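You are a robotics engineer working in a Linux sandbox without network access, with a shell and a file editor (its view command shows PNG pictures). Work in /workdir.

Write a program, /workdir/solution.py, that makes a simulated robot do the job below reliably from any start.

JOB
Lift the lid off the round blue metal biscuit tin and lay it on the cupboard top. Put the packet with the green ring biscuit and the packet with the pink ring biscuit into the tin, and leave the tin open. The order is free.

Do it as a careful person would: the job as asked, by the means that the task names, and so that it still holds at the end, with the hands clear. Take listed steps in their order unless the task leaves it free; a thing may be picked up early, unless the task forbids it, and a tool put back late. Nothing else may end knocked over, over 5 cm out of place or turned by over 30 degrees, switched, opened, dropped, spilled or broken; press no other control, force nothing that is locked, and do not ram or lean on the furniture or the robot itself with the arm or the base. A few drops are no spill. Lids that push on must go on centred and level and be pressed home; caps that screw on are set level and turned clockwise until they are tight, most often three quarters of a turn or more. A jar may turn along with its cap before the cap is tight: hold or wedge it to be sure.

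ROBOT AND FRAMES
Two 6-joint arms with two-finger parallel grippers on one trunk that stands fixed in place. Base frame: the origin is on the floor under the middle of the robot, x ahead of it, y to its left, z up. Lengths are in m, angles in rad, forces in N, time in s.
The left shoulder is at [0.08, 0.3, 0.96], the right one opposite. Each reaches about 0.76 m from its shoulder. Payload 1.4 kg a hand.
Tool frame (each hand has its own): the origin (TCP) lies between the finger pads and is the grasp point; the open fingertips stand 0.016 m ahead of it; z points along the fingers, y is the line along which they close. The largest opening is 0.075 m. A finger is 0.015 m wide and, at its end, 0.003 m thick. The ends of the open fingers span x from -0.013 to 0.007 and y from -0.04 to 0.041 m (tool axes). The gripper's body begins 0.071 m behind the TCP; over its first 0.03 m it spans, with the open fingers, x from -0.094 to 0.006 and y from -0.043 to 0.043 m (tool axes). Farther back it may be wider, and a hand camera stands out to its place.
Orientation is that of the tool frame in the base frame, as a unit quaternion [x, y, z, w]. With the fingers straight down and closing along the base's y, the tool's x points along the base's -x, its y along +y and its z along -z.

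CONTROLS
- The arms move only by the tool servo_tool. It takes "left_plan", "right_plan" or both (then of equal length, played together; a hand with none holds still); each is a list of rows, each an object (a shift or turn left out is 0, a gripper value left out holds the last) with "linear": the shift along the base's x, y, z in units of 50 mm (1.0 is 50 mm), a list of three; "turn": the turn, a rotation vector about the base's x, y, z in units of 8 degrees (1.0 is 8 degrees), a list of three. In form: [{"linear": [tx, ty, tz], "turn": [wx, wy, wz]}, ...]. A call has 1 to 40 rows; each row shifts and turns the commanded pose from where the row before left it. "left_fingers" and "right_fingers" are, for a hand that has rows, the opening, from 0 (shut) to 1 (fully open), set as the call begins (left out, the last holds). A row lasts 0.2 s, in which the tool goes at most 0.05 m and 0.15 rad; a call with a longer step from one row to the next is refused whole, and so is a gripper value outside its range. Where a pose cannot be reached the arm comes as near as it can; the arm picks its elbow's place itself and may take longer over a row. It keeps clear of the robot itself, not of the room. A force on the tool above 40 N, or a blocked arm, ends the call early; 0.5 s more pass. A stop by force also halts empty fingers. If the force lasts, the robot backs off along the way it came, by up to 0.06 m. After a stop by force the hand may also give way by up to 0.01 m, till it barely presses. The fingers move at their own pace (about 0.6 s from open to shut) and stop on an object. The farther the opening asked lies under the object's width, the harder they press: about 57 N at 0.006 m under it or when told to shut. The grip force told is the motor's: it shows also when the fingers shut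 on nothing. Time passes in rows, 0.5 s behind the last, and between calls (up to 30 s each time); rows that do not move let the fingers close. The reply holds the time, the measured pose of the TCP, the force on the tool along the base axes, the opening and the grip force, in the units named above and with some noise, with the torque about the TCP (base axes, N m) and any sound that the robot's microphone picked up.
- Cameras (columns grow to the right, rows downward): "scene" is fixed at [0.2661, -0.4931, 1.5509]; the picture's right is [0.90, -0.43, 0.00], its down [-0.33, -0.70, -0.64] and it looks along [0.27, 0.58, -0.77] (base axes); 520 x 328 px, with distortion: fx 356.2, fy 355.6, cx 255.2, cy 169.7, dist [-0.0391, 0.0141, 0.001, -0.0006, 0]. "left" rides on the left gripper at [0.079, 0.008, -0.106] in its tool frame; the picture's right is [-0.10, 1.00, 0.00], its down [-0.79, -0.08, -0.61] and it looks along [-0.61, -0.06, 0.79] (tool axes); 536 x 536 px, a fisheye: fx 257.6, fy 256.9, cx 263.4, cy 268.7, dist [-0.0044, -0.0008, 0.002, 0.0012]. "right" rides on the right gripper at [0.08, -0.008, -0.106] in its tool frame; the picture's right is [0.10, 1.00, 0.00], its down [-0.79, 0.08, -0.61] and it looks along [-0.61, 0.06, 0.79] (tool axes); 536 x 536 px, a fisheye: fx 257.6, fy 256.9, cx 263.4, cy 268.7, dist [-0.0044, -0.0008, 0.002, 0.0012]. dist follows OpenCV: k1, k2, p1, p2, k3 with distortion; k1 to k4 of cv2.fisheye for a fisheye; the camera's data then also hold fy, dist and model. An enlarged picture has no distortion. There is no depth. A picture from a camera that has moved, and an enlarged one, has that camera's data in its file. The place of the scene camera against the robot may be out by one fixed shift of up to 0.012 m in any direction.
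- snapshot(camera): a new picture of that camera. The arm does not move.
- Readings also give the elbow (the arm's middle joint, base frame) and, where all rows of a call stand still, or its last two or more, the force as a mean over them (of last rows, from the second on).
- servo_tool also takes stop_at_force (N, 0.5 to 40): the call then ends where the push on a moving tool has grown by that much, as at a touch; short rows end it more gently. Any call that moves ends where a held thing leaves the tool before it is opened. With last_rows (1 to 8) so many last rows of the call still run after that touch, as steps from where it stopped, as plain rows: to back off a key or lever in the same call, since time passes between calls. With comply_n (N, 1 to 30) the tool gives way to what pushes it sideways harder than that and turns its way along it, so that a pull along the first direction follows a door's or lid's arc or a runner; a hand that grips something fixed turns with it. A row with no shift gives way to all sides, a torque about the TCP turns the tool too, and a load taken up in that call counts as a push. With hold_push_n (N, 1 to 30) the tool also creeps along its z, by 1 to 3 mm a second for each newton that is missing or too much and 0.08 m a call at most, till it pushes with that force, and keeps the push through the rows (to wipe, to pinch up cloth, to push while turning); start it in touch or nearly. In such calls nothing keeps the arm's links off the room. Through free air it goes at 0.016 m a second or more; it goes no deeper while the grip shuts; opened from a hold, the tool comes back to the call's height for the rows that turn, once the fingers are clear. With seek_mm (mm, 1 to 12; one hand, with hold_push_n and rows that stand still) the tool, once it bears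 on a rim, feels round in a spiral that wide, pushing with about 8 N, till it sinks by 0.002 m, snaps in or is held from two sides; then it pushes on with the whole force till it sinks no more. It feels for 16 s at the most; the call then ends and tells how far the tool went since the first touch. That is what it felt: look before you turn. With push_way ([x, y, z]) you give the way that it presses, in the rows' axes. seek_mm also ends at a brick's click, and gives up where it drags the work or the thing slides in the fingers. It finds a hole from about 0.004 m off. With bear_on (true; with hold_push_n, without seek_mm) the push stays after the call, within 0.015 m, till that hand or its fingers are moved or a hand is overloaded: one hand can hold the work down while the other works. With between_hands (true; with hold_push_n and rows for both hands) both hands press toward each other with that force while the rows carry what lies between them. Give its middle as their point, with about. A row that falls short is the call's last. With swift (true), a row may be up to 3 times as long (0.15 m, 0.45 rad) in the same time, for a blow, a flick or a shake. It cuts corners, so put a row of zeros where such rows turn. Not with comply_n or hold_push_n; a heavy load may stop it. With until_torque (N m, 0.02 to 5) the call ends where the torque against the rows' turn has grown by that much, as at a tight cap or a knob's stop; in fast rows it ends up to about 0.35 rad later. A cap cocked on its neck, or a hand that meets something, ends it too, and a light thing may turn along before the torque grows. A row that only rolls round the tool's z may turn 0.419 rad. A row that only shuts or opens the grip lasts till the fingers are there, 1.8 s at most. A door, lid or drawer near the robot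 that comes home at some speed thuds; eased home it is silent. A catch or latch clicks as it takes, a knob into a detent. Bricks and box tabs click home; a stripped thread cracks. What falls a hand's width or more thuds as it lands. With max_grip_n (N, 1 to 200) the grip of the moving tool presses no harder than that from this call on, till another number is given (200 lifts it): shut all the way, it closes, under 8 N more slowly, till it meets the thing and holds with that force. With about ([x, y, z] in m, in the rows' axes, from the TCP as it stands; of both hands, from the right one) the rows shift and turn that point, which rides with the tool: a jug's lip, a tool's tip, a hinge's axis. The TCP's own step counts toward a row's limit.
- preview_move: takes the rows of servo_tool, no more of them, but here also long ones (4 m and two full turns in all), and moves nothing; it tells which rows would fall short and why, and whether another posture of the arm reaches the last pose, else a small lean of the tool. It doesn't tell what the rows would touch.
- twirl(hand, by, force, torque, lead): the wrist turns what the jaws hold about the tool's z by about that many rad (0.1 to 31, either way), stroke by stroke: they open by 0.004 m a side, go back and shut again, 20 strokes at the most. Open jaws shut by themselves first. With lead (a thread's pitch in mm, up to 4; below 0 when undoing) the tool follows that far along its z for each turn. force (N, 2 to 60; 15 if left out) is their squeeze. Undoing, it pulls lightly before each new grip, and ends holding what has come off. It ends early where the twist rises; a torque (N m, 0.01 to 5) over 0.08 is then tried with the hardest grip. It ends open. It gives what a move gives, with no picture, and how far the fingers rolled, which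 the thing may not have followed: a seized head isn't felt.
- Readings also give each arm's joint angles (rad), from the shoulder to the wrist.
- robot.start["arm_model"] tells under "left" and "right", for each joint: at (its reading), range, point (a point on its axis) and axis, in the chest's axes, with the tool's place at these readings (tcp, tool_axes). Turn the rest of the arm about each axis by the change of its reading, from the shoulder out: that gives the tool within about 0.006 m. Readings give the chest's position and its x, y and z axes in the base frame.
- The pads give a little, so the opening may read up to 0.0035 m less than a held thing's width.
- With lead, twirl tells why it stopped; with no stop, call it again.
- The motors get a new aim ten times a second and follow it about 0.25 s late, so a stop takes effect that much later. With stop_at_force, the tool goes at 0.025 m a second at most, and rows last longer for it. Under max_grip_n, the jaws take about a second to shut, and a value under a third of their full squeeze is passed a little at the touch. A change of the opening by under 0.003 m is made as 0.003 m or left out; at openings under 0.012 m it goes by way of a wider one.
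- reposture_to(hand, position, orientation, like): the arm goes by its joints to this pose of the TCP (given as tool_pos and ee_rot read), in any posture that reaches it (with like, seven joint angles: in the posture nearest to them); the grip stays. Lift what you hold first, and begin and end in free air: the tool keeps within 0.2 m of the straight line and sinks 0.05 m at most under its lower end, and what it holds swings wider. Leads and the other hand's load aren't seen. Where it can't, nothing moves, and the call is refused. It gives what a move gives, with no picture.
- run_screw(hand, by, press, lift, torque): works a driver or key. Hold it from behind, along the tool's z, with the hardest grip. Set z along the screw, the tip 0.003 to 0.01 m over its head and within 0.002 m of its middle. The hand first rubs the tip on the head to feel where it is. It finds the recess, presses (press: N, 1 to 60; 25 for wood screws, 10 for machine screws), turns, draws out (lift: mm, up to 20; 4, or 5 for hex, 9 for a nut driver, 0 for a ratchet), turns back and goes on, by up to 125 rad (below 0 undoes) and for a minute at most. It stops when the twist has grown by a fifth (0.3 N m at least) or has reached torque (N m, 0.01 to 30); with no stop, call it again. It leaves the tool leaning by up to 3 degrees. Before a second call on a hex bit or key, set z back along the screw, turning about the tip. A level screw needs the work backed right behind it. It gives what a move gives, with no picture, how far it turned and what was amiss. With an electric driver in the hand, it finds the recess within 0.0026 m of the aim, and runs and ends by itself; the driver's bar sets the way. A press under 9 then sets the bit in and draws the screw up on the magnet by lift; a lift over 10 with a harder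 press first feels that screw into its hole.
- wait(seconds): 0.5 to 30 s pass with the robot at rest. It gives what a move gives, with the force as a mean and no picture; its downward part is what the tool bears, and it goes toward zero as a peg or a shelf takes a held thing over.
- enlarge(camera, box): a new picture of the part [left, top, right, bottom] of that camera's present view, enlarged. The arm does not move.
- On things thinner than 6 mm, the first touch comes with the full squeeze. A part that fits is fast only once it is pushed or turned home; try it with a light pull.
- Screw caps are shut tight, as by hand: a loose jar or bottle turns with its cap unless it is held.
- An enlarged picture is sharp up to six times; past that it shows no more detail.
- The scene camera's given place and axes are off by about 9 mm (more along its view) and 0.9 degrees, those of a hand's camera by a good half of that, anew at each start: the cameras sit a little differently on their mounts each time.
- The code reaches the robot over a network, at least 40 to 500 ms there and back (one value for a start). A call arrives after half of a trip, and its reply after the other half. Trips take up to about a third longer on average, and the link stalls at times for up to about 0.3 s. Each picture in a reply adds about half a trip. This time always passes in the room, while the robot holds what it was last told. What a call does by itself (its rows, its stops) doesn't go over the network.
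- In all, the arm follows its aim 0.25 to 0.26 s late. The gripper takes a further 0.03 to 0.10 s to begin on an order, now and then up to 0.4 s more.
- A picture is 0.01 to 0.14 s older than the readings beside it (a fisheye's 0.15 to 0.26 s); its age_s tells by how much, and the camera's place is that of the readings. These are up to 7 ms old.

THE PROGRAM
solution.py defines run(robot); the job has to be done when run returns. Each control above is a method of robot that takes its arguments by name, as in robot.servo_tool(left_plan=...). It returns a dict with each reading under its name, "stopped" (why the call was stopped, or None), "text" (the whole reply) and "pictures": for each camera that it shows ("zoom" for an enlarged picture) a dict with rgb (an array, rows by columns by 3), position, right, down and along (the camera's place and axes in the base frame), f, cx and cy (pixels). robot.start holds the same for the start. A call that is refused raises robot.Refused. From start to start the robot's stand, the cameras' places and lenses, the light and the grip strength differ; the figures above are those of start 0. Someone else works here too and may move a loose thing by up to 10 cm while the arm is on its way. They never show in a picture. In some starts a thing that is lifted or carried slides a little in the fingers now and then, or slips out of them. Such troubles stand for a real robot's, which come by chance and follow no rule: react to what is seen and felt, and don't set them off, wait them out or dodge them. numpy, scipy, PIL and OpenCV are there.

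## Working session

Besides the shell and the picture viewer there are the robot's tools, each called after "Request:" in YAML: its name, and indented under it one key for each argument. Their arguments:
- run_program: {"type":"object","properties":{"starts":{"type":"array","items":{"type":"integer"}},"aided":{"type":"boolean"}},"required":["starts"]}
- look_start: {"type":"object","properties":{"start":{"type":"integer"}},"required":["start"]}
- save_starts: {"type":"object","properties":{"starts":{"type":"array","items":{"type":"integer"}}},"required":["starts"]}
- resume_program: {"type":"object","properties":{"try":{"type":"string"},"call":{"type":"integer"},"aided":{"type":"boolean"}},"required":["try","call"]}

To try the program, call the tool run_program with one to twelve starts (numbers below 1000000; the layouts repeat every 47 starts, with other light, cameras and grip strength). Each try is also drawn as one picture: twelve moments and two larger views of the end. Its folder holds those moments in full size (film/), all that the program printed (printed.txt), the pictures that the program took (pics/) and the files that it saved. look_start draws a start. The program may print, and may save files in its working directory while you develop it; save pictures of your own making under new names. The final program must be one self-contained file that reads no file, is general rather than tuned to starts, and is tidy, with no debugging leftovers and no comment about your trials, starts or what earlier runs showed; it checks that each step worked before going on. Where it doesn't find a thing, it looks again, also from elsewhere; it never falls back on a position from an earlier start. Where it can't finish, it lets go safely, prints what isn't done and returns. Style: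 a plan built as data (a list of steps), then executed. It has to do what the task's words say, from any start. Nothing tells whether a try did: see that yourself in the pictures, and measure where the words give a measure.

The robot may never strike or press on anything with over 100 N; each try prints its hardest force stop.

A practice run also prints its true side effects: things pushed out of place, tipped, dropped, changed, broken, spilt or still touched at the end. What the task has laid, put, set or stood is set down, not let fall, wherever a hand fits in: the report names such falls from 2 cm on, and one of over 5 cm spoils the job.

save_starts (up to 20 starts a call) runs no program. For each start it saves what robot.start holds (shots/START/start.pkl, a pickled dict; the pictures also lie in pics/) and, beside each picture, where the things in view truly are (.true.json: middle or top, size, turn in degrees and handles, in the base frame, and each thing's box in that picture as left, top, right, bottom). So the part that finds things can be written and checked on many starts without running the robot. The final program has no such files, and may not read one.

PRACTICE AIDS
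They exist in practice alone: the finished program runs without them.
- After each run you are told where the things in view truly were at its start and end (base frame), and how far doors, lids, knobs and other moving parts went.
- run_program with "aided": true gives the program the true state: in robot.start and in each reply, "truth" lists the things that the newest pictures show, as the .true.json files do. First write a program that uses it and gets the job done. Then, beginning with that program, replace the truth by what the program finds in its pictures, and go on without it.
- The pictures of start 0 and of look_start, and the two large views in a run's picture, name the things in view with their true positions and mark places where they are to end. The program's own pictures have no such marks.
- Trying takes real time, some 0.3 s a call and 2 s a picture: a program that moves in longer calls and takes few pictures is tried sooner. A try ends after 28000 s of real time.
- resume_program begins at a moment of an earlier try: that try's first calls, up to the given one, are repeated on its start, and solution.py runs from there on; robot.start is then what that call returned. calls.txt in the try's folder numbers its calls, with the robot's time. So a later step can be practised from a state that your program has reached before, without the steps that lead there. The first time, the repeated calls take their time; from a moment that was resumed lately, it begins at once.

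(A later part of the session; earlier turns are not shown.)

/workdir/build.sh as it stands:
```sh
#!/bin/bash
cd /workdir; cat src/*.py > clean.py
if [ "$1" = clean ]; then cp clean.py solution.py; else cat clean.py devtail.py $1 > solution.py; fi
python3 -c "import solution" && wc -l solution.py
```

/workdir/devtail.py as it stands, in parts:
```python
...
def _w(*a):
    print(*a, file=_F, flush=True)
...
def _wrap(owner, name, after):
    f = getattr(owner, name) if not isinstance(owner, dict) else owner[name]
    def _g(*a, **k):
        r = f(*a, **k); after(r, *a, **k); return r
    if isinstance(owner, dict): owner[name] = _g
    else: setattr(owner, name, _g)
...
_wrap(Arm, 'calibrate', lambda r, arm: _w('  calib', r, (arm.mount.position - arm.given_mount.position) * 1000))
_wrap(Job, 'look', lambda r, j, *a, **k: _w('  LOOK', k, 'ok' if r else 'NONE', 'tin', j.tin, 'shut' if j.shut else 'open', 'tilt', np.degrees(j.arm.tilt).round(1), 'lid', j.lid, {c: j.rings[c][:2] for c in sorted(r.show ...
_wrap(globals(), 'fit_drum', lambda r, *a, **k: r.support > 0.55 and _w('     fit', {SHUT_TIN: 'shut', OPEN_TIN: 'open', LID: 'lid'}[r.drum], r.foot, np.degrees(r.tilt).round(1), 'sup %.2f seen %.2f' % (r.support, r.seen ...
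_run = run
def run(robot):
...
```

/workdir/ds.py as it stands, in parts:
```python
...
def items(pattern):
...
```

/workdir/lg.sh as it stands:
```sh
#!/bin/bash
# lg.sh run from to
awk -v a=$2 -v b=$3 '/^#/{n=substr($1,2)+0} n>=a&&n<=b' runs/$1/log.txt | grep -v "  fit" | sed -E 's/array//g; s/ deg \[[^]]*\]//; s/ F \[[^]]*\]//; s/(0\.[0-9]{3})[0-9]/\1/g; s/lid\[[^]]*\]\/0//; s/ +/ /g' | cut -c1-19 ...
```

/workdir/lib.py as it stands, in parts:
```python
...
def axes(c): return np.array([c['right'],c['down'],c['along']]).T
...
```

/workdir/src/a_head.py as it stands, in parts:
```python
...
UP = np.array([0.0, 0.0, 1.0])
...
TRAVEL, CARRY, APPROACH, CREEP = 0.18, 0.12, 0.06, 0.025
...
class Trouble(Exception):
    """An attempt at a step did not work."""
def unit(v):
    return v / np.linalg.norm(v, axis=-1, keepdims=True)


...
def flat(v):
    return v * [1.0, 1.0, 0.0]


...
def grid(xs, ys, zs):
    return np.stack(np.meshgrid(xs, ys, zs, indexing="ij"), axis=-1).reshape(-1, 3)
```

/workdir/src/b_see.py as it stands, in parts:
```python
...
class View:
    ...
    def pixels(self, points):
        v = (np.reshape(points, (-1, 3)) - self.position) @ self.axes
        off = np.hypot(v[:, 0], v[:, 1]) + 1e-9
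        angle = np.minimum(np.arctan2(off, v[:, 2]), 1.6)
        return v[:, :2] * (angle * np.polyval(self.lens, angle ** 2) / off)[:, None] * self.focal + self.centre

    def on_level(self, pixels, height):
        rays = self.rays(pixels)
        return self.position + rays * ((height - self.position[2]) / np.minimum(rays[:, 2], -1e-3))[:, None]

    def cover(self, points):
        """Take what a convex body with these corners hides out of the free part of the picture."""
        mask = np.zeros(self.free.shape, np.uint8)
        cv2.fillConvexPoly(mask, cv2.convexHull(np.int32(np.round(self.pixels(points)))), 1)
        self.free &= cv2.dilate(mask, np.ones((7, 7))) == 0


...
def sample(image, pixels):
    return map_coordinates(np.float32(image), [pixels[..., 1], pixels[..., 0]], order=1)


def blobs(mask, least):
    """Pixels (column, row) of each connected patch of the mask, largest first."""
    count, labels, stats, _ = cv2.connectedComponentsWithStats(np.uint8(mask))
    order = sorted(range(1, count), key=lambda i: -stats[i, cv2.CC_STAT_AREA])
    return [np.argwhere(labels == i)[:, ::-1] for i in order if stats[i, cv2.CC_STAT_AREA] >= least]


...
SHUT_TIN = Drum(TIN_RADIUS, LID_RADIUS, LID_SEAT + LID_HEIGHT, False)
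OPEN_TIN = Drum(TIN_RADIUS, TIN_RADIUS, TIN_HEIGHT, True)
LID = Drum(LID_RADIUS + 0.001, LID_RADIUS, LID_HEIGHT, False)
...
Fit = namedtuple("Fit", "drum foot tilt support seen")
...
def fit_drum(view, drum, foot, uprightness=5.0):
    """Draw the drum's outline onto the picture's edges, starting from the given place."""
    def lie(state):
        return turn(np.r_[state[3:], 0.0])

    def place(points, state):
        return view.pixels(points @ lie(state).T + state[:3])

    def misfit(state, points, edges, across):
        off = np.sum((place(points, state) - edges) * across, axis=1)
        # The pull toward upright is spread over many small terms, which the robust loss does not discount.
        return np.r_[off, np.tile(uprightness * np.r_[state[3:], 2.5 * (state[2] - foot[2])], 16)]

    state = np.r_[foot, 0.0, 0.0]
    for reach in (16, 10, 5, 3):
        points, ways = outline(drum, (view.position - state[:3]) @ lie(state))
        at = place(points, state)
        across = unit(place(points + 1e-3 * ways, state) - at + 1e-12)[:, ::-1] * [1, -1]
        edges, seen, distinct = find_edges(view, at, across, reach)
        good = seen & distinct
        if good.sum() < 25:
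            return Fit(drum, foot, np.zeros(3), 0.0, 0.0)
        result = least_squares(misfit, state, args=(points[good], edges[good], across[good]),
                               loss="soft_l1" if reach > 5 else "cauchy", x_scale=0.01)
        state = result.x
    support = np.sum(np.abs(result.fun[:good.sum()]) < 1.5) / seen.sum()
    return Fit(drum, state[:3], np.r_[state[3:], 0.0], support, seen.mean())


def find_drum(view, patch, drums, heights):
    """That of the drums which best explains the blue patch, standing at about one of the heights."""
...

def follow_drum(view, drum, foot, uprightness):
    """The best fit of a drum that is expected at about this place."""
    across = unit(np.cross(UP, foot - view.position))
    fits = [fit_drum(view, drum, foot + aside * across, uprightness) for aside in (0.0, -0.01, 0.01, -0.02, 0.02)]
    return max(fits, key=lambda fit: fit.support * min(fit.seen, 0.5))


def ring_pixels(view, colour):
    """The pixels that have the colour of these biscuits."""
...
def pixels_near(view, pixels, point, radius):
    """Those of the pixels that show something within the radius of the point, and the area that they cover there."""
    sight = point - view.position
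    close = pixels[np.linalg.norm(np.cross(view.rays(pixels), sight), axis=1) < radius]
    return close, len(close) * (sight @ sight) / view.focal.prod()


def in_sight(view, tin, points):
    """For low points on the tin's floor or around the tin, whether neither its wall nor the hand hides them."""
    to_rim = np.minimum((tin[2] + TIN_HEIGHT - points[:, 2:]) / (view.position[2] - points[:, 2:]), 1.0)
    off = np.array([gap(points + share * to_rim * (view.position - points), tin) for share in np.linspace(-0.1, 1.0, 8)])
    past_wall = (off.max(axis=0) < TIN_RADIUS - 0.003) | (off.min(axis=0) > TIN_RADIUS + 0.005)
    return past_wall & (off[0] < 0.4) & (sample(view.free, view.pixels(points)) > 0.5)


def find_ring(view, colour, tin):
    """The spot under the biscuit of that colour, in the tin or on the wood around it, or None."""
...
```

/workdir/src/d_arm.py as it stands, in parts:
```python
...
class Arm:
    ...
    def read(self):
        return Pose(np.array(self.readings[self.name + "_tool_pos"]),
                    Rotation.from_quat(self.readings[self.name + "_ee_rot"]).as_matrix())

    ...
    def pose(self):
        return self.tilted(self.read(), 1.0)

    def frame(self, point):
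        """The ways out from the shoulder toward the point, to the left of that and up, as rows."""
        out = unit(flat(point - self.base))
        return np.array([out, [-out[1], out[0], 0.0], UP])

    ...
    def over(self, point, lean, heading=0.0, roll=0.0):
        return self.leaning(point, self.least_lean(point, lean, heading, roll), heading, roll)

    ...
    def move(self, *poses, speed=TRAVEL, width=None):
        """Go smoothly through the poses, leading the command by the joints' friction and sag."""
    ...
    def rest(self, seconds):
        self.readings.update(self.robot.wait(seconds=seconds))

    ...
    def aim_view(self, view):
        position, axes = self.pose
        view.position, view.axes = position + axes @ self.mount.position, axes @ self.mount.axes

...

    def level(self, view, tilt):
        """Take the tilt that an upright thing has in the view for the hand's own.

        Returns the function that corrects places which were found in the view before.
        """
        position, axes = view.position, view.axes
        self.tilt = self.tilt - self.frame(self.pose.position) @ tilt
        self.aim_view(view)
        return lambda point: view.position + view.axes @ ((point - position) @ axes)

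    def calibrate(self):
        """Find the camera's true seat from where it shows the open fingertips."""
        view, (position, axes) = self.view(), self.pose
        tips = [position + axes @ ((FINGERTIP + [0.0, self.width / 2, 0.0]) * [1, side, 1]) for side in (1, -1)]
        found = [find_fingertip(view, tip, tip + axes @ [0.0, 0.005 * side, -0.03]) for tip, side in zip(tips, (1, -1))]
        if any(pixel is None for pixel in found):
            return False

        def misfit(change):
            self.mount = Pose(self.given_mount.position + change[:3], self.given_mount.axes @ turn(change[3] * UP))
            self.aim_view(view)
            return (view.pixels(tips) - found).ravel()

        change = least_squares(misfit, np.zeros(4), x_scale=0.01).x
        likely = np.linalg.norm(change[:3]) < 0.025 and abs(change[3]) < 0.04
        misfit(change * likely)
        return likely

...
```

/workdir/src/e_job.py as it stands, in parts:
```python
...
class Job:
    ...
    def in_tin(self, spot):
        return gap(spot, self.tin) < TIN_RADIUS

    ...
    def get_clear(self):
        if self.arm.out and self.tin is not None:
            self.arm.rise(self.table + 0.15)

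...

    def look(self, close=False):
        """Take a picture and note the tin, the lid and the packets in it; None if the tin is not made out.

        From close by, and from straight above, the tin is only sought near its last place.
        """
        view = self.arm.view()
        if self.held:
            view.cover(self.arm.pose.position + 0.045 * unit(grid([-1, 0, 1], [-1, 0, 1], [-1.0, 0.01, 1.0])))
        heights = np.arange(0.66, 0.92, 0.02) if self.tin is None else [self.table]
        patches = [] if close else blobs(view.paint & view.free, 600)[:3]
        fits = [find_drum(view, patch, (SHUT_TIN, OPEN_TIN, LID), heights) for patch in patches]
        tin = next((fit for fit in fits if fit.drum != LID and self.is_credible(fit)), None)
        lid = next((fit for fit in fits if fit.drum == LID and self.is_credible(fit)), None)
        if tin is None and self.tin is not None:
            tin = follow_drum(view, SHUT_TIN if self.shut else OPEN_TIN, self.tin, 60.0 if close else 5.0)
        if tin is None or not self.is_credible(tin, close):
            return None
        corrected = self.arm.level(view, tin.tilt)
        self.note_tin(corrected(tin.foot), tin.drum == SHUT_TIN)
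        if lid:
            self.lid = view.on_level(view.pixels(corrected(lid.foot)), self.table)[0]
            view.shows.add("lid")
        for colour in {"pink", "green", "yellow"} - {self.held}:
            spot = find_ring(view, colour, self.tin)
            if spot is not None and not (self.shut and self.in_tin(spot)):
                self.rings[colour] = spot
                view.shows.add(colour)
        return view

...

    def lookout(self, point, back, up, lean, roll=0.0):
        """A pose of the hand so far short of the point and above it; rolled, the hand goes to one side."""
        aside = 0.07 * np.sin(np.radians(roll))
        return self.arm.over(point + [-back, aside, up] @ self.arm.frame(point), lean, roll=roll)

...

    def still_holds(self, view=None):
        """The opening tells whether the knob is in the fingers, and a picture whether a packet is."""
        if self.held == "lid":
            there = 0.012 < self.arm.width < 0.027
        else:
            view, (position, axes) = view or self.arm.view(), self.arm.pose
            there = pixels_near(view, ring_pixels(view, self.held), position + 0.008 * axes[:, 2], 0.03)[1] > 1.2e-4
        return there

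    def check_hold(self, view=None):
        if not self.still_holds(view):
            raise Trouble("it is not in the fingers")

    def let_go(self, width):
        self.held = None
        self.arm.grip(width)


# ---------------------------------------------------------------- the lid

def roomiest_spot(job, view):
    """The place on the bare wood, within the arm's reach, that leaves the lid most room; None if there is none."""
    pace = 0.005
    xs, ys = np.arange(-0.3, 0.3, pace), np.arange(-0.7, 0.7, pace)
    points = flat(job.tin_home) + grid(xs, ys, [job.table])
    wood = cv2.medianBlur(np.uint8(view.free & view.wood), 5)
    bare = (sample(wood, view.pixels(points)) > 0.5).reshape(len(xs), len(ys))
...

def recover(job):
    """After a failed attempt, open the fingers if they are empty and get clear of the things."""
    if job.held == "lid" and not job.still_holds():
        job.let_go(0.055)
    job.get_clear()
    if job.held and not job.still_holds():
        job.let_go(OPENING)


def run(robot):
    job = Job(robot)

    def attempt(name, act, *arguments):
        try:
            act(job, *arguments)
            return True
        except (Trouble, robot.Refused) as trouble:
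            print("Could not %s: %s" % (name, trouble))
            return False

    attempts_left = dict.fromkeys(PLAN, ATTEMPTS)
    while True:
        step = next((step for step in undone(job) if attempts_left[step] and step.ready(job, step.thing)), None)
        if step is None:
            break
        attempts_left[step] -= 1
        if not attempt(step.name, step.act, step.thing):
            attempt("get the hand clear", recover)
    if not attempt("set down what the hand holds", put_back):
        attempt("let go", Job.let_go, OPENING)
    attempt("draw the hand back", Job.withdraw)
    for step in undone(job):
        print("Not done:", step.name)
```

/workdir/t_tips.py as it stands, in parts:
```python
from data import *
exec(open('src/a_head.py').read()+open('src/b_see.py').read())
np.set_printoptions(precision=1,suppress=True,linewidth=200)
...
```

View /tmp/m.png

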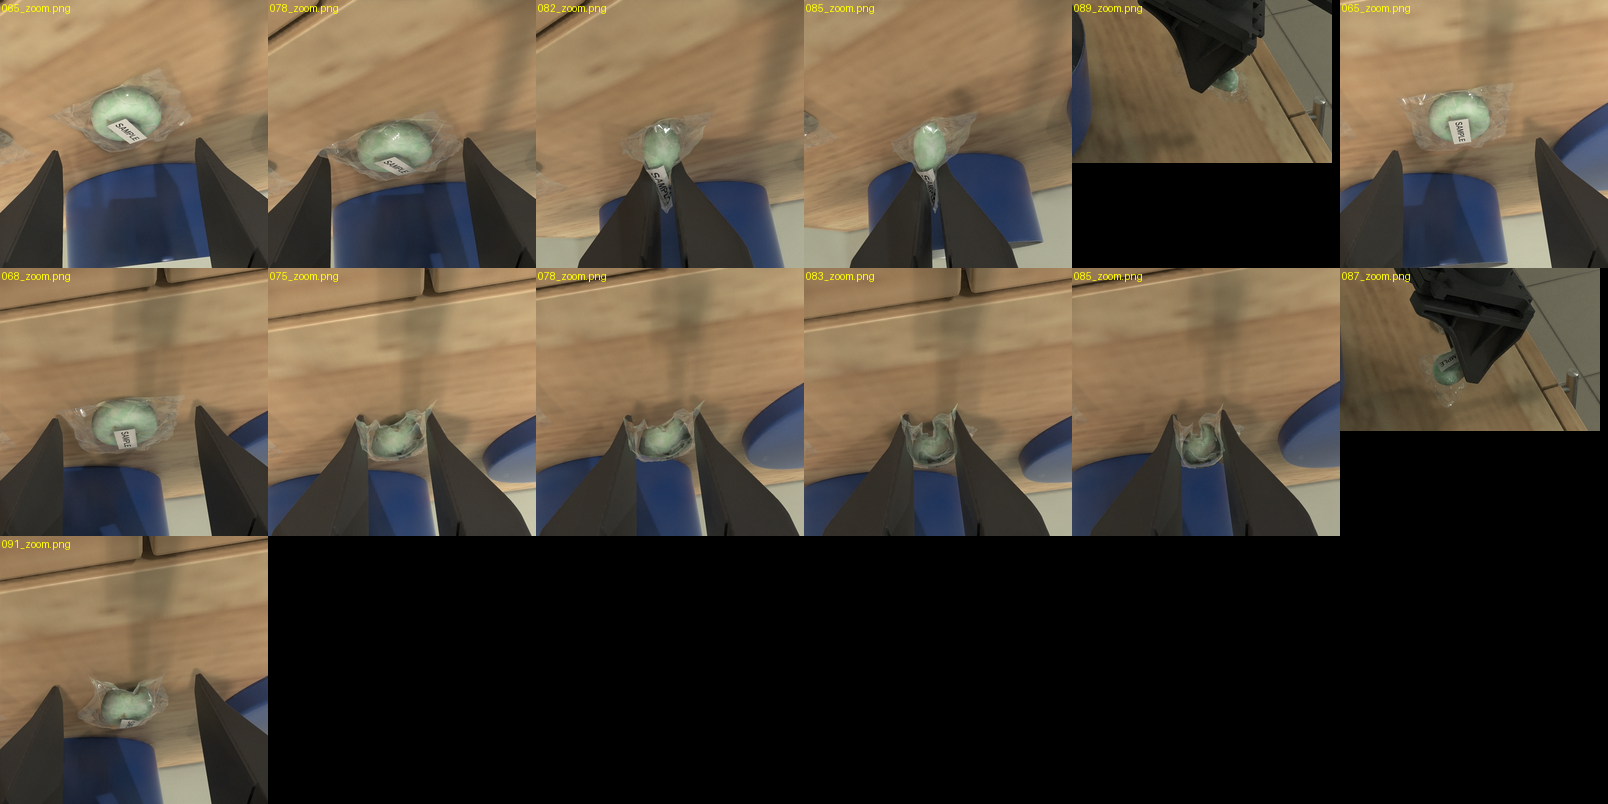

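```bash
cd /workdir && python3 - <<'E'
s=open('src/b_see.py').read()
s=s.replace("return Fit(drum, foot, np.zeros(3), 0.0, 0.0)","return Fit(drum, foot, np.zeros(3), 0.0, seen.mean())")
s=s.replace('''def in_sight(''','''def roughness(view, points):
    """How sharply the brightness changes where the picture shows the points."""
    slope = np.hypot(*np.gradient(np.log(cv2.GaussianBlur(view.light, (0, 0), 1.2) + 0.05)))
    return np.percentile(sample(slope, view.pixels(points)), 90)


def in_sight(''')
open('src/b_see.py','w').write(s)
s=open('src/e_job.py').read()
a=s.index("    def look(self"); b=s.index("    def lookout")
s=s[:a]+'''    def picture(self):
        view = self.arm.view()
        if self.held:
            view.cover(self.arm.pose.position + 0.045 * unit(grid([-1, 0, 1], [-1, 0, 1], [-1.0, 0.01, 1.0])))
        return view

    def look(self):
        """Take a picture and note the tin, the lid and the packets in it; None if the tin is not made out."""
        view = self.picture()
        heights = np.arange(0.66, 0.92, 0.02) if self.tin is None else np.array([self.table])
        fits = [find_drum(view, patch, (SHUT_TIN, OPEN_TIN, LID), heights)
                for patch in blobs(view.paint & view.free, 600)[:3]]
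        if not self.shut:
            # From straight above, the open tin shows hardly any paint.
            fits.append(follow_drum(view, OPEN_TIN, self.tin))
        fits = [fit for fit in fits if fit.support > 0.7 and fit.seen > 0.55
                and np.linalg.norm(fit.tilt) < 0.2 and np.abs(fit.foot[2] - heights).min() < 0.04]
        tin = next((fit for fit in fits if fit.drum != LID), None)
        lid = next((fit for fit in fits if fit.drum == LID), None)
        if tin is None:
            return None
        lid_pixel = view.pixels(lid.foot) if lid else None
        self.note_tin(view, tin)
        self.note_rings(view)
        if lid:
            self.lid = view.on_level(lid_pixel, self.table)[0]
            view.shows.add("lid")
        return view

    def look_closely(self):
        """From close by the tin is cut off, so it is only sought near its last place, if it is in view at all."""
        for _ in range(2):
            view = self.picture()
            tin = follow_drum(view, SHUT_TIN if self.shut else OPEN_TIN, self.tin, uprightness=100.0)
            if tin.seen > 0.4:
                if tin.support < 0.7 or np.linalg.norm(tin.tilt) > 0.05 or abs(tin.foot[2] - self.table) > 0.01:
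                    self.arm.rest(1.0)
                    continue
                self.note_tin(view, tin)
            self.note_rings(view)
            return view
        raise Trouble("the tin is not where it was")

    def note_tin(self, view, fit):
        """The tin stands upright, so its tilt in the picture is the hand's. What lies in the tin goes with it."""
        seen_at = (fit.foot - view.position) @ view.axes
        self.arm.level(view, fit.tilt)
        foot = view.position + view.axes @ seen_at
        self.rings = {colour: spot + (foot - self.tin) * self.in_tin(spot) for colour, spot in self.rings.items()}
        self.tin, self.shut = foot, fit.drum == SHUT_TIN
        if self.tin_home is None:
            self.tin_home = foot

    def note_rings(self, view):
        for colour in ("pink", "green", "yellow"):
            spot = None if colour == self.held else find_ring(view, colour, self.tin)
            if spot is not None and not (self.shut and self.in_tin(spot)):
                self.rings[colour] = spot
                view.shows.add(colour)

'''+s[b:]
a=s.index("    def still_holds"); b=s.index("    def let_go")
s=s[:a]+'''    def check_hold(self, view=None):
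        """The opening tells whether the knob is in the fingers, and a picture whether a packet is."""
        if not (0.012 < self.arm.width < 0.027 if self.held == "lid" else self.shows_held_packet(view)):
            self.let_go(0.055)
            raise Trouble("the fingers are empty")

    def shows_held_packet(self, view):
        arm = self.arm
        view, (position, axes) = view or arm.view(), arm.pose
        if pixels_near(view, ring_pixels(view, self.held), position + 0.008 * axes[:, 2], 0.03)[1] > 1.2e-4:
            return True
        # A biscuit's shaded side has little colour, but it stands out against the plain wall.
        arm.move(arm.over(flat(position) + (self.table + 0.17) * UP, 58), speed=CARRY)
        between = grid([0.0], np.linspace(-0.011, 0.011, 12), np.linspace(-0.025, 0.025, 20))
        return roughness(arm.view(), arm.pose.position + between @ arm.pose.axes.T) > 0.03

'''+s[b:]
a=s.index("def recover"); b=s.index("def run(")
s=s[:a]+'''def recover(job):
    """After a failed attempt, get clear of the things and see whether the hand still holds what it took."""
    job.get_clear()
    if job.held:
        job.check_hold()


'''+s[b:]
s=s.replace('attempt("get the hand clear", recover)','attempt("keep hold and get clear", recover)')
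open('src/e_job.py','w').write(s)
s=open('src/b_see.py').read()
s=s.replace("def follow_drum(view, drum, foot, uprightness):","def follow_drum(view, drum, foot, uprightness=5.0):")
open('src/b_see.py','w').write(s)
s=open('src/d_arm.py').read()
a=s.index("    def level("); b=s.index("    def calibrate")
s=s[:a]+'''    def level(self, view, tilt):
        """Correct the hand's pose, and the view's, by the tilt that an upright thing has in the view."""
        self.tilt = self.tilt - self.frame(self.pose.position) @ tilt
        self.aim_view(view)

'''+s[b:]
open('src/d_arm.py','w').write(s)
s=open('devtail.py').read()
import re
l=[x for x in s.split('\n') if x.startswith("_wrap(Job, 'look'")][0]
s=s.replace(l,l+'\n'+l.replace("'look'","'look_closely'").replace("'  LOOK', k,","'  LOOK', {'close': 1},"))
s=s.replace("_wrap(globals(), 'fit_drum', lambda r, *a, **k: r.support > 0.55 and","for _n in ('find_drum', 'follow_drum'): _wrap(globals(), _n, lambda r, *a, **k: True and")
s=s.replace("_run = run","_wrap(globals(), 'roughness', lambda r, *a: _w('  roughness %.3f' % r))\n_run = run")
open('devtail.py','w').write(s)
E
./build.sh; ./lg.sh 019_start19 26 72 | grep -v LOOK | cut -c1-110 | head -44
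```

```text
1059 solution.py
#27 t44 l take_packet to [0.519 0.088 0.875] lean 38 err [0.2 0.2 3.2] w 0.075
 pic 028_left bisc[0.738, -0.006, 0.842]/0 samp[0.57, 0.18, 0.809]/0 samp[0.535, 0.09, 0.809]/0 
#29 t46 l recover/get_clear/rise to [0.519 0.088 0.952] lean 38 err [ 0.3 -0.4 -4. ] w 0.075
#30 t47 l sight_packet/find_packet/search to [0.514 0.104 0.982] lean 36 err [-0.9 -0.2 -0.6] w 0.075
 pic 031_left bisc[0.738, -0.006, 0.842]/0 samp[0.57, 0.18, 0.809]/0 samp[0.535, 0.09, 0.809]/0 
#32 t49 l take_packet/draw_tin/search to [0.609 0.055 0.983] lean 42 err [-1. 0.6 -1.4] w 0.075
 pic 033_left bisc[0.738, -0.006, 0.842]/0 samp[0.57, 0.18, 0.809]/0 samp[0.535, 0.09, 0.809]/0 
#34 t51 l take_packet/draw_tin to [0.678 0.016 0.943] lean 54 err [ 0.9 0.5 -9.4] w 0.040
#35 t53 l take_packet/draw_tin to [0.678 0.016 0.888] lean 51 err [-0.6 0.1 -3.7] w 0.040
#36 t56 l take_packet/draw_tin to [0.624 0.041 0.888] lean 42 err [ 3. -0.6 9.2] w 0.040
#37 t58 l draw_tin/get_clear/rise to [0.626 0.04 0.965] lean 44 err [-2. 0.3 0.6] w 0.040
#38 t59 l sight_packet/find_packet/search to [0.545 0.079 0.989] lean 36 err [ 0.4 -0.4 3.6] w 0.040
 pic 039_left bisc[0.737, -0.005, 0.842]/0 samp[0.57, 0.18, 0.809]/0 samp[0.535, 0.09, 0.809]/0 
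#40 t62 l sight_packet/find_packet/search to [0.53 0.2 1.06] lean 30 err [ 0.1 -0.4 0.4] w 0.040
 pic 041_left bisc[0.737, -0.005, 0.842]/0 samp[0.57, 0.18, 0.809]/0 samp[0.535, 0.09, 0.809]/0 
#42 t64 l take_packet/draw_tin/search to [0.612 0.056 0.979] lean 42 err [-1.4 0.4 1. ] w 0.040
 pic 043_left bisc[0.737, -0.005, 0.842]/0 samp[0.57, 0.18, 0.809]/0 samp[0.535, 0.09, 0.809]/0 
#44 t67 l take_packet/draw_tin to [0.678 0.016 0.932] lean 54 err [-1.3 2. -3.5] w 0.040
#45 t69 l take_packet/draw_tin to [0.678 0.016 0.877] lean 51 err [ 1.4 -0.8 1.5] w 0.040
#46 t72 l take_packet/draw_tin to [0.621 0.043 0.877] lean 42 err [13.2 -0.1 17.2] w 0.040
#47 t74 l draw_tin/get_clear/rise to [0.633 0.037 0.955] lean 45 err [-13.8 -0.3 -14.4] w 0.040
#48 t75 l sight_packet/find_packet/search to [0.547 0.079 0.982] lean 36 err [ -6.4 0.4 -12.6] w 0.040
 pic 049_left bisc[0.723, 0.001, 0.842]/0 samp[0.57, 0.18, 0.809]/0 samp[0.535, 0.09, 0.809]/0 
#50 t77 l take_packet/draw_tin/search to [0.593 0.060 0.983] lean 42 err [-1. -0.7 -1. ] w 0.040
 pic 051_left bisc[0.723, 0.001, 0.842]/0 samp[0.57, 0.18, 0.809]/0 samp[0.535, 0.09, 0.809]/0 
#52 t79 l take_packet/draw_tin to [0.664 0.026 0.932] lean 50 err [-4.5 0.7 -7.5] w 0.040
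#53 t82 l take_packet/draw_tin to [0.664 0.026 0.877] lean 46 err [-0.6 -0.1 -0.1] w 0.040
#54 t83 l take_packet/draw_tin to [0.623 0.045 0.877] lean 42 err [7.3 0.7 7.5] w 0.040
#55 t85 l draw_tin/get_clear/rise to [0.630 0.042 0.955] lean 44 err [-9.2 -0.2 -7.7] w 0.040
#56 t87 l sight_packet/find_packet/search to [0.538 0.082 0.984] lean 36 err [-5.4 -0.2 -8. ] w 0.040
 pic 057_left bisc[0.72, 0.004, 0.842]/0 samp[0.57, 0.18, 0.809]/0 samp[0.535, 0.09, 0.809]/0 
#58 t89 l take_packet/draw_tin/search to [0.587 0.061 0.979] lean 42 err [1.2 0.7 2.2] w 0.040
 pic 059_left bisc[0.72, 0.004, 0.842]/0 samp[0.57, 0.18, 0.809]/0 samp[0.535, 0.09, 0.809]/0 
#60 t92 l take_packet/draw_tin to [0.660 0.029 0.932 ] lean 49 err [ 0.2 -1. 2. ] w 0.040
#61 t94 l take_packet/draw_tin to [0.660 0.029 0.877 ] lean 45 err [-1.9 -0. 0.7] w 0.040
#62 t96 l take_packet/draw_tin to [0.624 0.045 0.877 ] lean 42 err [ 2.9 -0.1 -4. ] w 0.040
#63 t98 l draw_tin/get_clear/rise to [0.627 0.044 0.954] lean 43 err [-1.8 0.9 5.1] w 0.040
#64 t100 l sight_packet/find_packet/search to [0.535 0.083 0.982 ] lean 36 err [-0.9 -0. -0.2] w 0.040
 pic 065_left bisc[0.715, 0.007, 0.842]/0 samp[0.57, 0.18, 0.809]/0 samp[0.535, 0.09, 0.809]/0 
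#66 t102 l take_packet to [0.517 0.089 0.869] lean 38 err [-0.5 -0.5 0.7] w 0.075
 pic 067_left bisc[0.715, 0.007, 0.842]/0 samp[0.57, 0.18, 0.809]/0 samp[0.535, 0.09, 0.809]/0 
#68 t104 l recover/get_clear/rise to [0.516 0.089 0.947] lean 38 err [-2.3 0. -6.6] w 0.075
#69 t106 l sight_packet/find_packet/search to [0.532 0.085 0.977] lean 36 err [-0.9 0.1 1.6] w 0.075
 pic 070_left bisc[0.715, 0.007, 0.842]/0 samp[0.57, 0.18, 0.809]/0 samp[0.535, 0.09, 0.809]/0 
```

```bash
cd /workdir && cat build.sh && cat src/a_head.py src/b_see.py
```

```text
#!/bin/bash
cd /workdir; cat src/*.py > clean.py
if [ "$1" = clean ]; then cp clean.py solution.py; else cat clean.py devtail.py $1 > solution.py; fi
python3 -c "import solution" && wc -l solution.py
"""Open the biscuit tin, lay its lid on the cupboard top and put the two ring biscuit packets in.

The hand cameras find everything. Each is first calibrated on its own fingertips; the outline of the tin then
gives the height of the cupboard top and the true tilt of the hand. PLAN, at the end, lists the steps.
"""
from collections import namedtuple

import cv2
import numpy as np
from scipy.ndimage import map_coordinates
from scipy.optimize import least_squares
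from scipy.spatial.transform import Rotation

UP = np.array([0.0, 0.0, 1.0])

# Sizes of the things, in m.
TIN_RADIUS, TIN_HEIGHT = 0.097, 0.0845
LID_RADIUS, LID_HEIGHT, LID_SEAT = 0.0995, 0.015, 0.071
KNOB_HEIGHT = 0.029
RING_RADIUS, RING_HEIGHT = 0.019, 0.008
PACKET_RADIUS, PACKET_HEIGHT = 0.040, 0.017

# The arm, in m and rad.
SHOULDER_OUT, UPPER_ARM, FOREARM, WRIST_LINK = 0.020, 0.264, 0.2522, 0.0739
KNUCKLE_TO_TOOL = np.array([0.044, 0.0, 0.1667])
EASY_STRETCH, LONGEST_STRETCH = 0.498, 0.510
JOINT_FRICTION = np.array([0.002, 0.009, 0.0055, 0.006])
DROOP_LEVER = 0.29

# The gripper, in m and in the tool's axes.
OPENING = 0.075
FINGERTIP = np.array([0.004, 0.0012, 0.015])
FINGER_SECTIONS = ((0.016, -0.008, 0.005, 0.003), (0.0, -0.016, 0.008, 0.007), (-0.016, -0.032, 0.008, 0.012),
                   (-0.032, -0.058, 0.008, 0.018), (-0.040, -0.092, 0.009, 0.021), (-0.056, -0.096, 0.009, 0.022))
CAMERA_MIDDLE, CAMERA_RADIUS = np.array([0.087, 0.0, -0.117]), 0.018

# Heights of the grasp point over the cupboard top, in m, and the hand's flattest lean in the tin, in degrees.
GRASP_HEIGHT, RELEASE_HEIGHT = 0.0175, 0.029
FLATTEST_IN_TIN = 55.5

# Peak speeds, in m/s, and the time of one row of a move, in s.
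TRAVEL, CARRY, APPROACH, CREEP = 0.18, 0.12, 0.06, 0.025
ROW_TIME = 0.2


class Trouble(Exception):
    """An attempt at a step did not work."""


def unit(v):
    return v / np.linalg.norm(v, axis=-1, keepdims=True)


def turn(rotation_vector):
    return Rotation.from_rotvec(rotation_vector).as_matrix()


def turn_between(start, end):
    return Rotation.from_matrix(end @ start.T).as_rotvec()


def flat(v):
    return v * [1.0, 1.0, 0.0]


def gap(a, b):
    """Distance as seen from above."""
    return np.linalg.norm(flat(a - b), axis=-1)


def circle(radius, angles, height=0.0):
    return np.c_[radius * np.cos(angles), radius * np.sin(angles), np.full(len(angles), height)]


def around(count):
    return np.linspace(-np.pi, np.pi, count, endpoint=False)


def grid(xs, ys, zs):
    return np.stack(np.meshgrid(xs, ys, zs, indexing="ij"), axis=-1).reshape(-1, 3)


# ---------------------------------------------------------------- pictures

class View:
    """A picture of a hand's fisheye camera, with its geometry and its colours."""

    def __init__(self, picture):
        self.position, self.axes = camera_pose(picture)
        self.focal = np.array([picture["f"], picture["fy"]])
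        self.centre = np.array([picture["cx"], picture["cy"]])
        self.lens = np.r_[np.array(picture["dist"])[::-1], 1.0]
        self.rgb = cv2.GaussianBlur(np.asarray(picture["rgb"], np.float32), (0, 0), 0.8)
        grey = self.rgb.mean(axis=2)
        rows, columns = np.indices(grey.shape)
        self.inside = np.hypot(columns - self.centre[0], rows - self.centre[1]) < 1.1 * picture["f"]
        self.free = self.inside.copy()
        log = np.log(self.rgb + 4.0)
        red, blue = log[..., 0] - log[..., 1], log[..., 2] - log[..., 1]
        brown = self.inside & (red - blue > 0.42) & (grey > 35)
        if not brown.any():
            brown = self.inside
        # Colours are reckoned from the wood's, which takes out the light and the camera's cast.
        self.red = red - np.median(red[brown])
        self.blue = blue - np.median(blue[brown])
        self.light = grey / np.median(grey[brown])
        self.paint = self.inside & (self.blue - self.red > 0.78) & (self.light > 0.12)
        self.wood = self.inside & (np.hypot(self.red, self.blue) < 0.15)
        self.shows = set()

    def rays(self, pixels):
        xy = (np.reshape(pixels, (-1, 2)) - self.centre) / self.focal
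        bent = np.linalg.norm(xy, axis=1) + 1e-9
        angle = bent
        for _ in range(4):
            angle = bent / np.polyval(self.lens, angle ** 2)
        return np.c_[xy * (np.sin(angle) / bent)[:, None], np.cos(angle)] @ self.axes.T

    def pixels(self, points):
        v = (np.reshape(points, (-1, 3)) - self.position) @ self.axes
        off = np.hypot(v[:, 0], v[:, 1]) + 1e-9
        angle = np.minimum(np.arctan2(off, v[:, 2]), 1.6)
        return v[:, :2] * (angle * np.polyval(self.lens, angle ** 2) / off)[:, None] * self.focal + self.centre

    def on_level(self, pixels, height):
        rays = self.rays(pixels)
        return self.position + rays * ((height - self.position[2]) / np.minimum(rays[:, 2], -1e-3))[:, None]

    def cover(self, points):
        """Take what a convex body with these corners hides out of the free part of the picture."""
        mask = np.zeros(self.free.shape, np.uint8)
        cv2.fillConvexPoly(mask, cv2.convexHull(np.int32(np.round(self.pixels(points)))), 1)
        self.free &= cv2.dilate(mask, np.ones((7, 7))) == 0


def camera_pose(picture):
    axes = np.array([picture["right"], picture["down"], picture["along"]], float).T
    return np.array(picture["position"], float), Rotation.from_matrix(axes).as_matrix()


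def sample(image, pixels):
    return map_coordinates(np.float32(image), [pixels[..., 1], pixels[..., 0]], order=1)


def blobs(mask, least):
    """Pixels (column, row) of each connected patch of the mask, largest first."""
    count, labels, stats, _ = cv2.connectedComponentsWithStats(np.uint8(mask))
    order = sorted(range(1, count), key=lambda i: -stats[i, cv2.CC_STAT_AREA])
    return [np.argwhere(labels == i)[:, ::-1] for i in order if stats[i, cv2.CC_STAT_AREA] >= least]


def find_fingertip(view, tip, root):
    """The pixel of the fingertip that is expected at the given point, or None if it does not stand out."""
    tip, root = view.pixels([tip, root])
    left, top = np.round(tip).astype(int) - 40
    patch = view.rgb[top:top + 100, left:left + 80].max(axis=2)
    dark = patch < (np.percentile(patch, 4) + np.median(patch)) / 2
    for finger in blobs(dark, 100):
        length = finger @ unit(tip - root)
        depth = length.max() - length
        if finger[:, 1].max() == len(patch) - 1 and 30 < np.sum(depth < 10) < 130:
            return np.average(finger, axis=0, weights=np.clip(4.0 - depth, 0.0, 2.0)) + [left, top]
    return None


# A round blue body: its radii at the foot and at the top, its height, and whether one sees into it.
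Drum = namedtuple("Drum", "foot top height hollow")
SHUT_TIN = Drum(TIN_RADIUS, LID_RADIUS, LID_SEAT + LID_HEIGHT, False)
OPEN_TIN = Drum(TIN_RADIUS, TIN_RADIUS, TIN_HEIGHT, True)
LID = Drum(LID_RADIUS + 0.001, LID_RADIUS, LID_HEIGHT, False)
# A drum found in a picture: support is the share of its seen outline that lies on edges.
Fit = namedtuple("Fit", "drum foot tilt support seen")


def painted(drum, feet, eye, rays):
    """For each place of the drum's foot and each ray, whether the ray meets blue paint."""
    slope = rays[:, :2] / np.minimum(rays[:, 2:], -1e-3)
    start = eye - feet
    square, mixed = np.sum(slope ** 2, axis=1), start[:, :2] @ slope.T
    rest = np.sum(start[:, :2] ** 2, axis=1)[:, None] - drum.top ** 2
    bottom, top = -start[:, 2:], np.minimum(drum.height - start[:, 2:], 0.0)

    def within(z):
        return (square * z + 2 * mixed) * z + rest < 0

    met = within(np.clip(-mixed / square, bottom, top))
    return met & ~within(top) if drum.hollow else met


def outline(drum, eye):
    """Points on the drum's visible edges and the edges' directions, in the drum's own frame."""
    facing = np.arctan2(eye[1], eye[0])
    half = np.arccos(min(1.0, drum.foot / np.hypot(eye[0], eye[1])))
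    angles = around(120)
    near = angles[np.abs(angles) < half - 0.05] + facing
    rim = (angles if drum.hollow else angles[(np.abs(angles) > half) == (eye[2] > drum.height)]) + facing
    points = [circle(drum.foot, near), circle(drum.top, rim, drum.height)]
    ways = [circle(1.0, near + np.pi / 2), circle(1.0, rim + np.pi / 2)]
    for height in np.arange(0.006, drum.height - 0.02, 0.005) if half > 0 else ():
        points.append(circle(drum.foot, facing + np.array([-half, half]), height))
        ways.append([UP, UP])
    return np.vstack(points), np.vstack(ways)


def find_edges(view, at, across, reach):
    """The strongest edge within reach across each pixel, whether it is in free sight and whether it is distinct."""
    steps = np.arange(-reach, reach + 0.1, 0.25)
    lines = at[:, None] + steps[:, None] * across[:, None]
    change = sum((sample(layer, lines + across[:, None]) - sample(layer, lines - across[:, None])) ** 2
                 for layer in (view.blue - view.red, 0.7 * np.log(view.light + 0.1)))
    best = np.argmax(change * (1 - 0.6 * (steps / reach) ** 2), axis=1)
    edges = at + steps[best, None] * across
    # The edge itself lies where the colour is halfway between those of its two sides.
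    short = edges[:, None] + np.arange(-3.0, 3.1, 0.5)[:, None] * across[:, None]
    colours = np.stack([sample(view.rgb[..., k], short) for k in range(3)], axis=-1)
    colours -= colours[:, :1]
    share = np.sum(colours * colours[:, -1:], axis=2) / (np.sum(colours[:, -1:] ** 2, axis=2) + 1.0)
    edges += np.clip(6.5 * (0.5 - share.mean(axis=1)), -1.5, 1.5)[:, None] * across
    return edges, sample(view.free, lines).min(axis=1) > 0.5, change.max(axis=1) > 0.08 ** 2


def fit_drum(view, drum, foot, uprightness=5.0):
    """Draw the drum's outline onto the picture's edges, starting from the given place."""
    def lie(state):
        return turn(np.r_[state[3:], 0.0])

    def place(points, state):
        return view.pixels(points @ lie(state).T + state[:3])

    def misfit(state, points, edges, across):
        off = np.sum((place(points, state) - edges) * across, axis=1)
        # The pull toward upright is spread over many small terms, which the robust loss does not discount.
        return np.r_[off, np.tile(uprightness * np.r_[state[3:], 2.5 * (state[2] - foot[2])], 16)]

    state = np.r_[foot, 0.0, 0.0]
    for reach in (16, 10, 5, 3):
        points, ways = outline(drum, (view.position - state[:3]) @ lie(state))
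        at = place(points, state)
        across = unit(place(points + 1e-3 * ways, state) - at + 1e-12)[:, ::-1] * [1, -1]
        edges, seen, distinct = find_edges(view, at, across, reach)
        good = seen & distinct
        if good.sum() < 25:
            return Fit(drum, foot, np.zeros(3), 0.0, seen.mean())
        result = least_squares(misfit, state, args=(points[good], edges[good], across[good]),
                               loss="soft_l1" if reach > 5 else "cauchy", x_scale=0.01)
        state = result.x
    support = np.sum(np.abs(result.fun[:good.sum()]) < 1.5) / seen.sum()
    return Fit(drum, state[:3], np.r_[state[3:], 0.0], support, seen.mean())


def find_drum(view, patch, drums, heights):
    """That of the drums which best explains the blue patch, standing at about one of the heights."""
    pace = max(2, int(np.sqrt(len(patch) / 250)))
    spots = np.argwhere(view.free[::pace, ::pace])[:, ::-1] * pace
    spots = spots[np.all((spots > patch.min(axis=0) - 40) & (spots < patch.max(axis=0) + 40), axis=1)]
    worth = np.where(view.paint[spots[:, 1], spots[:, 0]], 1.0, -1.0)
    rays, span = view.rays(spots), np.arange(-0.14, 0.141, 0.01)
    tried = []
    for drum in drums:
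        feet = np.vstack([flat(view.on_level(patch.mean(axis=0), z + drum.height / 2)) + grid(span, span, [z])
                          for z in heights])
        feet = feet[np.argmax(painted(drum, feet, view.position, rays) @ worth)]
        feet = feet + grid(*[np.arange(-0.015, 0.016, 0.005)] * 3)
        cover = painted(drum, feet, view.position, rays) @ worth
        fit = fit_drum(view, drum, feet[np.argmax(cover)])
        tried.append((fit.support + cover.max() / np.sum(worth > 0), fit))
    return max(tried, key=lambda t: t[0])[1]


def follow_drum(view, drum, foot, uprightness=5.0):
    """The best fit of a drum that is expected at about this place."""
    across = unit(np.cross(UP, foot - view.position))
    fits = [fit_drum(view, drum, foot + aside * across, uprightness) for aside in (0.0, -0.01, 0.01, -0.02, 0.02)]
    return max(fits, key=lambda fit: fit.support * min(fit.seen, 0.5))


def ring_pixels(view, colour):
    """The pixels that have the colour of these biscuits."""
    red, blue = view.red, view.blue
    mask = {"pink": (red > -0.10) & (blue > 0.18) & (blue < 0.45) & (blue + red > 0.18),
            "green": (red > -0.55) & (red < -0.26) & (blue > 0.0) & (blue + red < -0.09),
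            "yellow": (red > -0.05) & (blue < -0.20)}[colour]
    mask &= view.inside & (view.light > 0.25) & (cv2.dilate(np.uint8(view.paint), np.ones((7, 7))) == 0)
    return np.argwhere(cv2.medianBlur(np.uint8(mask), 3))[:, ::-1]


def pixels_near(view, pixels, point, radius):
    """Those of the pixels that show something within the radius of the point, and the area that they cover there."""
    sight = point - view.position
    close = pixels[np.linalg.norm(np.cross(view.rays(pixels), sight), axis=1) < radius]
    return close, len(close) * (sight @ sight) / view.focal.prod()


def roughness(view, points):
    """How sharply the brightness changes where the picture shows the points."""
    slope = np.hypot(*np.gradient(np.log(cv2.GaussianBlur(view.light, (0, 0), 1.2) + 0.05)))
    return np.percentile(sample(slope, view.pixels(points)), 90)


def in_sight(view, tin, points):
    """For low points on the tin's floor or around the tin, whether neither its wall nor the hand hides them."""
    to_rim = np.minimum((tin[2] + TIN_HEIGHT - points[:, 2:]) / (view.position[2] - points[:, 2:]), 1.0)
    off = np.array([gap(points + share * to_rim * (view.position - points), tin) for share in np.linspace(-0.1, 1.0, 8)])
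    past_wall = (off.max(axis=0) < TIN_RADIUS - 0.003) | (off.min(axis=0) > TIN_RADIUS + 0.005)
    return past_wall & (off[0] < 0.4) & (sample(view.free, view.pixels(points)) > 0.5)


def find_ring(view, colour, tin):
    """The spot under the biscuit of that colour, in the tin or on the wood around it, or None."""
    pixels, level = ring_pixels(view, colour), tin[2] + RING_HEIGHT
    pixels = pixels[in_sight(view, tin, view.on_level(pixels, level))]
    if len(pixels) < 10:
        return None
    middle = max(view.on_level(pixels[::1 + len(pixels) // 150], level),
                 key=lambda point: pixels_near(view, pixels, point, RING_RADIUS)[1])
    for _ in range(2):
        close, area = pixels_near(view, pixels, middle, 1.4 * RING_RADIUS)
        if len(close) < 10 or area < 1.5e-4:
            return None
        shape = cv2.moments(cv2.convexHull(np.int32(close)))
        if shape["m00"] < 10:
            return None
        middle = view.on_level([shape["m10"] / shape["m00"], shape["m01"] / shape["m00"]], level)[0]
    spot = middle - RING_HEIGHT * UP
    if pixels_near(view, pixels, middle, 2.2 * RING_RADIUS)[1] > 1.4 * area:
        return None
    if gap(spot, tin) < TIN_RADIUS:
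        return spot
    whole = in_sight(view, tin, middle + circle(0.8 * RING_RADIUS, around(16))).all()
    on_wood = sample(view.wood, view.pixels(spot + circle(0.045, around(24)))).mean() > 0.3
    return spot if whole and on_wood else None
```

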